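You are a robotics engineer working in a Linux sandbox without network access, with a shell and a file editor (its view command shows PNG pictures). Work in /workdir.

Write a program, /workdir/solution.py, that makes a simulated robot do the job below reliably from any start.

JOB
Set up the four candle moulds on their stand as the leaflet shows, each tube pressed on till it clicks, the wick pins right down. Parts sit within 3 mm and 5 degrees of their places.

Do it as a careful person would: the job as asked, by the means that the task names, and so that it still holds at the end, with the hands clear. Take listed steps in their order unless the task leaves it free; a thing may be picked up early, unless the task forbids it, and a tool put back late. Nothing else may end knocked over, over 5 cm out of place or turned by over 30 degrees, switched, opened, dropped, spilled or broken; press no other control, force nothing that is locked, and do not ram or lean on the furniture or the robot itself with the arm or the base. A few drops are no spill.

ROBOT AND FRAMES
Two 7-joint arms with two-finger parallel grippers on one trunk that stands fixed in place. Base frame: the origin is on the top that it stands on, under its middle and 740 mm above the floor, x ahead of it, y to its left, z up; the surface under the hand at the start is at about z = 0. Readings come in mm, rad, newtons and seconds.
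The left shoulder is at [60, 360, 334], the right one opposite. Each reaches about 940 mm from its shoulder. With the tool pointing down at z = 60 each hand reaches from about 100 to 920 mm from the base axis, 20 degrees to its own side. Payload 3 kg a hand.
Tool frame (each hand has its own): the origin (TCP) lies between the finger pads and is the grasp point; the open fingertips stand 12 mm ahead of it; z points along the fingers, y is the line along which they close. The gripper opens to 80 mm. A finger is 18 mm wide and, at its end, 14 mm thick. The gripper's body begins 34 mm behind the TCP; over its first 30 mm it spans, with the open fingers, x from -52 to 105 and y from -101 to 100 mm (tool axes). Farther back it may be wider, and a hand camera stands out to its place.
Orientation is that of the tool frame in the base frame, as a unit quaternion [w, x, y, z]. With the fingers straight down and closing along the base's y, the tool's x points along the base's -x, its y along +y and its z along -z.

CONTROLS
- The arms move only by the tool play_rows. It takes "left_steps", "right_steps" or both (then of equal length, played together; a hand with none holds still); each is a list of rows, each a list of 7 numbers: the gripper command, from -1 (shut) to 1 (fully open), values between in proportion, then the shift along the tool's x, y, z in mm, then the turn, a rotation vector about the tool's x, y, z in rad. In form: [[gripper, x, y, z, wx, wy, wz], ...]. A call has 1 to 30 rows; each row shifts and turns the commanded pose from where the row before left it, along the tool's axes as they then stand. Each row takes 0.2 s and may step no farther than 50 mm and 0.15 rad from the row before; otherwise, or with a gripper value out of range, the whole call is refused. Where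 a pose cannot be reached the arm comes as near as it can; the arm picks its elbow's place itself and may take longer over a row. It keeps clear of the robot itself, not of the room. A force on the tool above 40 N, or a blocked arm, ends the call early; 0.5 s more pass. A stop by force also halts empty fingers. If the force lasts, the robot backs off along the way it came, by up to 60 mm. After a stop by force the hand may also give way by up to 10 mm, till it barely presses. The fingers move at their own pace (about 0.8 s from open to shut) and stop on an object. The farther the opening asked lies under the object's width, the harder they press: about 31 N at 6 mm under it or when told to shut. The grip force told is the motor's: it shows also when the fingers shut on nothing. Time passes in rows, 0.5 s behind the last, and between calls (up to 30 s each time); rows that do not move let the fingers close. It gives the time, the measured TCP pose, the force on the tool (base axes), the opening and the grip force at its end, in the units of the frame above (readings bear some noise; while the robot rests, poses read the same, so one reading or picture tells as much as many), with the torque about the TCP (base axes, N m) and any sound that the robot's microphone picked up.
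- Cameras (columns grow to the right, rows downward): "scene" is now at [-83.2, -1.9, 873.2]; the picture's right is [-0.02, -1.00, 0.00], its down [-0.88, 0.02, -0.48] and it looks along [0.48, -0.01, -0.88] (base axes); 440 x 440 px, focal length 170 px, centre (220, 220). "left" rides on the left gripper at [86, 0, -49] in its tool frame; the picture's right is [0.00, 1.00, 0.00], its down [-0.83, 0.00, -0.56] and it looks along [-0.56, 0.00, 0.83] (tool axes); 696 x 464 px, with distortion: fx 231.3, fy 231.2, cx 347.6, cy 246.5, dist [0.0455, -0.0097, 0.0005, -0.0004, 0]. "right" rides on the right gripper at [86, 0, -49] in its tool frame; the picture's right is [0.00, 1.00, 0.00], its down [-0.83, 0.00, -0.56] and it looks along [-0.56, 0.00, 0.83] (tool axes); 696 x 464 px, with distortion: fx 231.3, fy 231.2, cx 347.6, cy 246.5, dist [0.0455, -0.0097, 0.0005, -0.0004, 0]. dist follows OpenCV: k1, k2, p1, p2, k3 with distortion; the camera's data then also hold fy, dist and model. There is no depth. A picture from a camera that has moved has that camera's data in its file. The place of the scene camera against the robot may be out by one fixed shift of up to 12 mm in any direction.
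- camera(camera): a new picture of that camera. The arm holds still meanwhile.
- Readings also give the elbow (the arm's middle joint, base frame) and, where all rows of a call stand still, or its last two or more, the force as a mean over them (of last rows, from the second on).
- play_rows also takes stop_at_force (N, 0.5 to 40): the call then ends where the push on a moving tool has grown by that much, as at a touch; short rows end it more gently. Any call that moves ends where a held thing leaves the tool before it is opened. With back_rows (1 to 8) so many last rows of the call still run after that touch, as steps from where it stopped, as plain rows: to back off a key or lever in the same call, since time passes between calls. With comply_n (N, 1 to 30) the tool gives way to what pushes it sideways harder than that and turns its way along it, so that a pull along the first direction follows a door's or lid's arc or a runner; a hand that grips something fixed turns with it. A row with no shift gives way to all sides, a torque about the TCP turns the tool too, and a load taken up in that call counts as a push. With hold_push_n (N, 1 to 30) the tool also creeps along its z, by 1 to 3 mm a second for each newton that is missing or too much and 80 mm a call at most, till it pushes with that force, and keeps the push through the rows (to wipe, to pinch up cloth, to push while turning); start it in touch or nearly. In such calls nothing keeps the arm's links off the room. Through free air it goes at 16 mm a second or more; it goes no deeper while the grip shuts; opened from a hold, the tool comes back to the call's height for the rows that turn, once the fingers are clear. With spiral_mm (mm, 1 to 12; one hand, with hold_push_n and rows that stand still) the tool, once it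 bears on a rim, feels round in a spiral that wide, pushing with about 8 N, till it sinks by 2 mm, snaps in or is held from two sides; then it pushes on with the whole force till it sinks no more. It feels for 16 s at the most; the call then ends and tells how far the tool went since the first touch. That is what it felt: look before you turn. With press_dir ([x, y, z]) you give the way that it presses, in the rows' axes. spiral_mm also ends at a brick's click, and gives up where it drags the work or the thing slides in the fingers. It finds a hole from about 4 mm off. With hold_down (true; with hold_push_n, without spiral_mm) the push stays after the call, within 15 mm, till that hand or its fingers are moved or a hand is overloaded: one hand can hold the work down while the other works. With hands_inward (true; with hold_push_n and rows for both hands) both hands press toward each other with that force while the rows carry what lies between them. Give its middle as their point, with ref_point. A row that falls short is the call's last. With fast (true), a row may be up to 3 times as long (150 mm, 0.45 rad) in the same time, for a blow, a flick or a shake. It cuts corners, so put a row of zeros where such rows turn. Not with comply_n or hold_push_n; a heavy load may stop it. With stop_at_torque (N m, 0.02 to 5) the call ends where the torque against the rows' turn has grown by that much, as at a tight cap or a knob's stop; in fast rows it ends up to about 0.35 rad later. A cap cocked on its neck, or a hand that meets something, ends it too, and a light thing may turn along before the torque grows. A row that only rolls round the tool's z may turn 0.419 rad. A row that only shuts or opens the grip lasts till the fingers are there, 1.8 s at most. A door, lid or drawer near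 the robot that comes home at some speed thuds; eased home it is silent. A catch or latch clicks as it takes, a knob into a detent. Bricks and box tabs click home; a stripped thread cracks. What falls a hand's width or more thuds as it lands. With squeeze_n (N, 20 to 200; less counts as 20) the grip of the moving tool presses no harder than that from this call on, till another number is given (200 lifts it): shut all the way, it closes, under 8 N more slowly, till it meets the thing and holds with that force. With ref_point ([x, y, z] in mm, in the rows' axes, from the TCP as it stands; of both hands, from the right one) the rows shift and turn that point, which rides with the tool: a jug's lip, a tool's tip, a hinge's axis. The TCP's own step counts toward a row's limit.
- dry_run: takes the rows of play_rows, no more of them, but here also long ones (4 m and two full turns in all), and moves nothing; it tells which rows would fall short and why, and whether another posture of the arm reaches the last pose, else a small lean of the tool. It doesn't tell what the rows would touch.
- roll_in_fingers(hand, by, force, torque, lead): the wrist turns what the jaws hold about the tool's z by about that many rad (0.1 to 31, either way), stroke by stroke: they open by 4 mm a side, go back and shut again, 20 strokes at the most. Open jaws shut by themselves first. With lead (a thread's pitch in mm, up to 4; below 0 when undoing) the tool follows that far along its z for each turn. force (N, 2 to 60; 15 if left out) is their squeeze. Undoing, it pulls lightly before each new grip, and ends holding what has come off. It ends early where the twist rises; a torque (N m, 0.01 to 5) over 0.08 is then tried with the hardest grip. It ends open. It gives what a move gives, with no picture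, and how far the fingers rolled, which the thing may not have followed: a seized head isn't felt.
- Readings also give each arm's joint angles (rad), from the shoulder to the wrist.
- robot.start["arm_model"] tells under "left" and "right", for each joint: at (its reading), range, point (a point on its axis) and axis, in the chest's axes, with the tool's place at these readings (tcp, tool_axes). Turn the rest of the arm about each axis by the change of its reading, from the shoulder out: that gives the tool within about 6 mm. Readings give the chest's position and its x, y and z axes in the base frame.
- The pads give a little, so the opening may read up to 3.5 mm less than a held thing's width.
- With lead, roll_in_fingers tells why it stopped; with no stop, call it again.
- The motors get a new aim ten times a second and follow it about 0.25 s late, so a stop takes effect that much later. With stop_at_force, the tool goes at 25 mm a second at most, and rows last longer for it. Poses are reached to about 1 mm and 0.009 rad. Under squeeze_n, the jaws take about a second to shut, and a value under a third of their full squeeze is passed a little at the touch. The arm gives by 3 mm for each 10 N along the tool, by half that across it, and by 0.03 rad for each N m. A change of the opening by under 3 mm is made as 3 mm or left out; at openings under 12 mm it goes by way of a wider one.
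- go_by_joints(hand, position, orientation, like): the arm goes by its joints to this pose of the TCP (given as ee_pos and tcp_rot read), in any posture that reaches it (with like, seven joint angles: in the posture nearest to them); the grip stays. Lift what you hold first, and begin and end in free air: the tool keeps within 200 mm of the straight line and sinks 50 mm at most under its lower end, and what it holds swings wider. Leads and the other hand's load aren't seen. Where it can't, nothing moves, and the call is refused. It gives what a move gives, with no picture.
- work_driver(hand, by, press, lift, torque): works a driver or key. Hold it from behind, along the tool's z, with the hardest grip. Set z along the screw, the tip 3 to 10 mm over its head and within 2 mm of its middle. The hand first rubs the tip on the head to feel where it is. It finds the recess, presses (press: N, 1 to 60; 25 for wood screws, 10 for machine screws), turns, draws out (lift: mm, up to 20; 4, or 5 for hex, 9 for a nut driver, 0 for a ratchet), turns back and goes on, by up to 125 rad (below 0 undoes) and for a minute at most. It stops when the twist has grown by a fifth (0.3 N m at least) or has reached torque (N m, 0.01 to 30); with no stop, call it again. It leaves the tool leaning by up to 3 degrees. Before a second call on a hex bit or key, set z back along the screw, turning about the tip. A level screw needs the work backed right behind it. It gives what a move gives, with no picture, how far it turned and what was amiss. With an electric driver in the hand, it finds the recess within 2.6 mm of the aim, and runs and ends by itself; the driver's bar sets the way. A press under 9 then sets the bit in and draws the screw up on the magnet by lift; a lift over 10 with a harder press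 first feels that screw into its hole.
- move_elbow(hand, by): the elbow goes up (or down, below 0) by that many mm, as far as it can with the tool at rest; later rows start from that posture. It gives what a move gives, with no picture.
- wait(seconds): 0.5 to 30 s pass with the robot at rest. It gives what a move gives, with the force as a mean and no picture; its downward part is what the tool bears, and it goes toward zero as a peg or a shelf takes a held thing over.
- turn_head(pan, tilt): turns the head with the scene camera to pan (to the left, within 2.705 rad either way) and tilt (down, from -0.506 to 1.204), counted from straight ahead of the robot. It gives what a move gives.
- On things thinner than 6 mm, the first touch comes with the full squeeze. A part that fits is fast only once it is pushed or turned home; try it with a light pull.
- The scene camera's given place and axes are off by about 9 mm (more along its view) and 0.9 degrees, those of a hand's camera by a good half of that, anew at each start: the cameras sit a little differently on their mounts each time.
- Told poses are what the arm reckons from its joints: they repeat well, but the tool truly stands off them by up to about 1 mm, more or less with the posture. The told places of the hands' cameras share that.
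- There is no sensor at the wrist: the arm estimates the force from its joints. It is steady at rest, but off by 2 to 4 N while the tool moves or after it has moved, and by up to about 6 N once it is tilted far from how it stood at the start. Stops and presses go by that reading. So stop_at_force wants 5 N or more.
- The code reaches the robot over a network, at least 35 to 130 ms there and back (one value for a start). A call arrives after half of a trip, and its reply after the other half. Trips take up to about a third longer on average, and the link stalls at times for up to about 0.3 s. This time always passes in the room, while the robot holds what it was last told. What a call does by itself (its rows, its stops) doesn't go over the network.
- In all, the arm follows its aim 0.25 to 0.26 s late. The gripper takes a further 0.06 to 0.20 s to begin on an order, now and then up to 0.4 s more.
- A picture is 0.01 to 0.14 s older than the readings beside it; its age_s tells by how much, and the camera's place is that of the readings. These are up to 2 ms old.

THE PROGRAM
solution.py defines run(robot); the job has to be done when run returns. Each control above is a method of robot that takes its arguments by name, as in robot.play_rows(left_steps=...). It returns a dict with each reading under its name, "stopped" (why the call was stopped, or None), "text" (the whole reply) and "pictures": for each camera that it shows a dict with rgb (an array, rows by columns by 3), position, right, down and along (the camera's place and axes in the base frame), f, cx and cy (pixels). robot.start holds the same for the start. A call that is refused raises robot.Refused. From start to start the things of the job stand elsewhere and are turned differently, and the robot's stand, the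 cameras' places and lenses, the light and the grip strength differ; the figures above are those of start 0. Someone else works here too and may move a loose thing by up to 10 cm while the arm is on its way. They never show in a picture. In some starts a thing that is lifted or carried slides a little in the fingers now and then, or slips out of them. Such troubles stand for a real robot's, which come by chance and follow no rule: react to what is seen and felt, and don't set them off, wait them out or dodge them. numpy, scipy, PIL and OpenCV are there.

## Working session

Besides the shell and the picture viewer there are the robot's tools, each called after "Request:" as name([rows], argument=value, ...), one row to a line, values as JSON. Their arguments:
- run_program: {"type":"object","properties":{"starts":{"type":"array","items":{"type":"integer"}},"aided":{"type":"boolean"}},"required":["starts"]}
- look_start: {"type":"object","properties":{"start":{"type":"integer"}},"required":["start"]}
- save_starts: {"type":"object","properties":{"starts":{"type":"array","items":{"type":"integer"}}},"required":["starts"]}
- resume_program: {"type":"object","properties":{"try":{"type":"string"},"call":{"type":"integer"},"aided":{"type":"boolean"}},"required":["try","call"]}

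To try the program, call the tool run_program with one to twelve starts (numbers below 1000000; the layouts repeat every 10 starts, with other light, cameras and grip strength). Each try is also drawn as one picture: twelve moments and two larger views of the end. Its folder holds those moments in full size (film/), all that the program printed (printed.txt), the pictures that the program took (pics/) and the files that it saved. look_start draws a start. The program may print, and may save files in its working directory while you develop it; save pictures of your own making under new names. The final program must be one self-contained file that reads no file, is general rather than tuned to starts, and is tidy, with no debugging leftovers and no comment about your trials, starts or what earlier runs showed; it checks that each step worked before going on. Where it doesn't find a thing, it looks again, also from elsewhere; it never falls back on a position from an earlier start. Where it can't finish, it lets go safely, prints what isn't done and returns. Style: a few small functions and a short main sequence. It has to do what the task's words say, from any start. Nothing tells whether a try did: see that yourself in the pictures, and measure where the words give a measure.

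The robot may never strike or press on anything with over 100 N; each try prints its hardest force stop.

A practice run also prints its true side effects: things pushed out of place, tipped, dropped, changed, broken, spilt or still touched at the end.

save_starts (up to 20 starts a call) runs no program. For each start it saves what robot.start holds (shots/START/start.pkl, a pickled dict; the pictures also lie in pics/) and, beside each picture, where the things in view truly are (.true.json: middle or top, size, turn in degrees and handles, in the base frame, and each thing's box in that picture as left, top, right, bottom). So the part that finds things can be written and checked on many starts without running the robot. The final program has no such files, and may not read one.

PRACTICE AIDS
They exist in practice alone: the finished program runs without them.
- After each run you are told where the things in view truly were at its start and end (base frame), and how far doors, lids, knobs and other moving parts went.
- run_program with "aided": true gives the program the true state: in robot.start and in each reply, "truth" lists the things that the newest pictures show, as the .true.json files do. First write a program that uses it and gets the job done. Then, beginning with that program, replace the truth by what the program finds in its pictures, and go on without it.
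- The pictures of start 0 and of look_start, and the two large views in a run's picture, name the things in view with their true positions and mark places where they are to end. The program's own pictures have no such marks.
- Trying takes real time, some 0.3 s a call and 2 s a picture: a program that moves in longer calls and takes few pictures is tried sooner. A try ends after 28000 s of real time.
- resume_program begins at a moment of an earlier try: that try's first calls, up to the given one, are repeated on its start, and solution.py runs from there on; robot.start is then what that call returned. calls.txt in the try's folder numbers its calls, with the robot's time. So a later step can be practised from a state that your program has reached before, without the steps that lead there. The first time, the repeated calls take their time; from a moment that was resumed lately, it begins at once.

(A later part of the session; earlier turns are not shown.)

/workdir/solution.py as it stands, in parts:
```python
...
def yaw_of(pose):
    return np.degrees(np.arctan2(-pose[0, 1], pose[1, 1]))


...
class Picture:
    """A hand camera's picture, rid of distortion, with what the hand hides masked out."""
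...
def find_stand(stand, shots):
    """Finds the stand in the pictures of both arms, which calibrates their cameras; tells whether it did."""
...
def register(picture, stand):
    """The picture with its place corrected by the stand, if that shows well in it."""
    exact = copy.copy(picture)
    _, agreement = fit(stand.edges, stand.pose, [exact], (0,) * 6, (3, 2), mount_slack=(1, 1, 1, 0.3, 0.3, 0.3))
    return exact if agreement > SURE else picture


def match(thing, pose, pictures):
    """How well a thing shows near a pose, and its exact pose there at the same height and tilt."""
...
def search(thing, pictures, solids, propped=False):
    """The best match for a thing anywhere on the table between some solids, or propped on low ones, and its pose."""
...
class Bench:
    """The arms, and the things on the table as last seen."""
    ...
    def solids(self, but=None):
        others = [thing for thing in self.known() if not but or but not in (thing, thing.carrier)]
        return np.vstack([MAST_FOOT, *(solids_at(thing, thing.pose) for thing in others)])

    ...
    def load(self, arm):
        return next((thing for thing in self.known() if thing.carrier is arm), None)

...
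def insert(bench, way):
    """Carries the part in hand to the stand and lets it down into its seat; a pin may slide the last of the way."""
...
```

View /workdir/v/ns058.png

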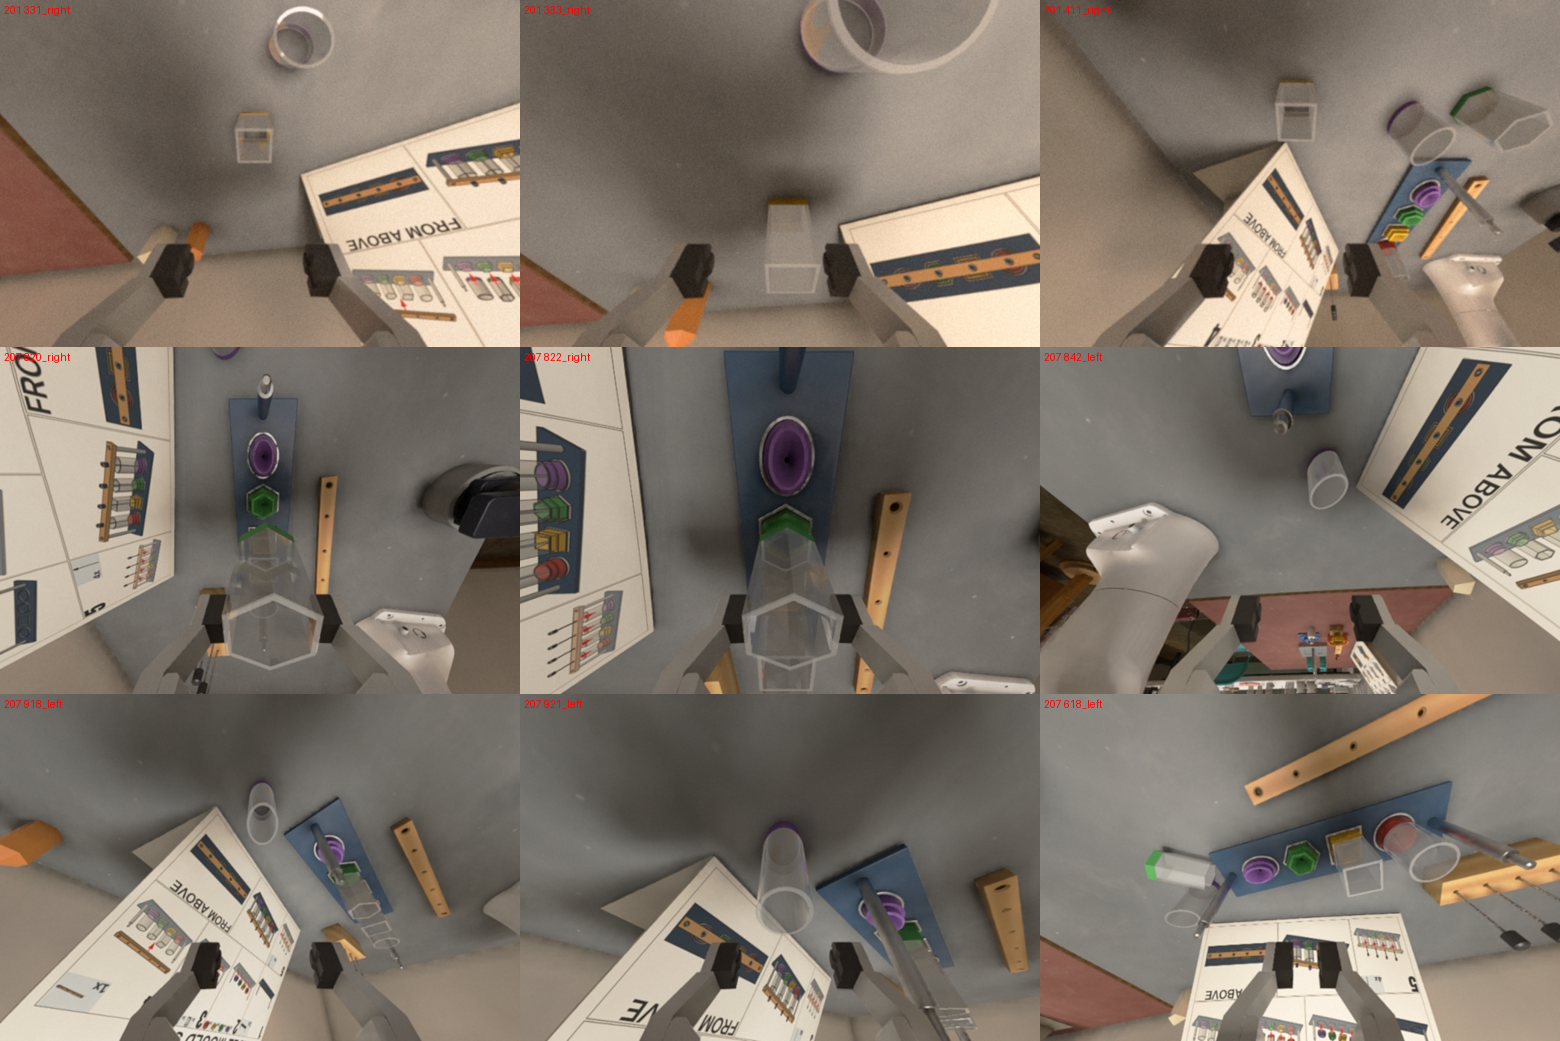

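```bash
cd /workdir; cat runs/058_start201/pics/333_right.json | head -c 900; echo; cat > dev/t20.py <<'E'
import sys, json, glob, os, numpy as np
from PIL import Image
sys.path.insert(0,'/workdir')
import solution as S
def shot(p):
    d=json.load(open(p[:-4]+'.json')); d['rgb']=np.array(Image.open(p).convert('RGB')); return d
class R: start={}
def go(s, name, looks):
    d=f'runs/058_start{s}/pics/'
    p=sorted(glob.glob(d+'*.png'), key=lambda p:int(os.path.basename(p).split('_')[0]))[3:13]
    b=S.Bench(R())
    shots={a:[S.Picture(shot(q), np.eye(4)) for q in p if a.hand in q] for a in b.arms}
    print('stand', S.find_stand(b.stand, shots))
    pics=[S.register(q,b.stand) for q in sum(shots.values(),[])]
    t=next(t for t in b.tubes if t.name==name)
    sc,pose=S.search(t,pics,b.solids()); print('survey',round(sc,2),pose[:3,3].round(1),round(S.yaw_of(pose),1))
    for l in looks:
        arm=b.arms['right' in l]
        pic=S.Picture(shot(d+l+'.png'),arm.mount)
        sc,ex=S.match(t,pose,[pic]); print(l,'match',round(sc,2),ex[:3,3].round(1),round(S.yaw_of(ex),1))
        sc2,ex2=S.search(t,[pic],b.solids()); print('   search',round(sc2,2),None if ex2 is None else (ex2[:3,3].round(1),round(S.yaw_of(ex2),1)))
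        if sc>S.SURE: pose=ex
go(201,'square tube',['331_right','333_right','411_right','413_right'])
go(207,'oval tube',['842_left','918_left','921_left'])
E
python dev/t20.py
```

```text
{"position": [368.9, -265.9, 160.6], "right": [0.1303, 0.9915, 0.0008], "down": [0.8233, -0.1086, 0.5571], "along": [0.5525, -0.0719, -0.8304], "f": 231.3, "cx": 347.6, "cy": 246.5, "fy": 231.2, "dist": [0.0455, -0.0097, 0.0005, -0.0004, 0], "model": "radial", "age_s": 0.03}
stand True
survey 0.7 [ 452.8 -275.3    0. ] -98.0
331_right match 0.85 [ 453.1 -276.6    0. ] -97.7
   search 0.85 (array([ 453.1, -276.6,    0. ]), np.float64(172.3))
333_right match 0.16 [ 452.7 -276.4    0. ] -98.9
   search 0.49 (array([ 520.6, -265.5,    0. ]), np.float64(82.7))
411_right match 0.09 [ 453.6 -275.9    0. ] -98.2
   search 0.96 (array([ 520.3, -269.5,    0. ]), np.float64(172.6))
413_right match 0.1 [ 454.1 -276.     0. ] -98.5
   search 0.42 (array([ 522.7, -269.7,    0. ]), np.float64(-97.2))
stand True
survey 0.92 [ 328.3 -208.7    0. ] 84.2
842_left match 0.08 [ 326.2 -208.4    0. ] 84.0
   search 0.24 (array([ 364. , -228.6,    0. ]), np.float64(90.4))
918_left match 0.07 [ 328.3 -208.3    0. ] 84.6
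   search 0.36 (array([ 353.1, -222.9,    0. ]), np.float64(-104.2))
921_left match 0.1 [ 328.3 -210.3    0. ] 86.9
   search 0.41 (array([ 355.5, -224.1,    0. ]), np.float64(-117.0))
```

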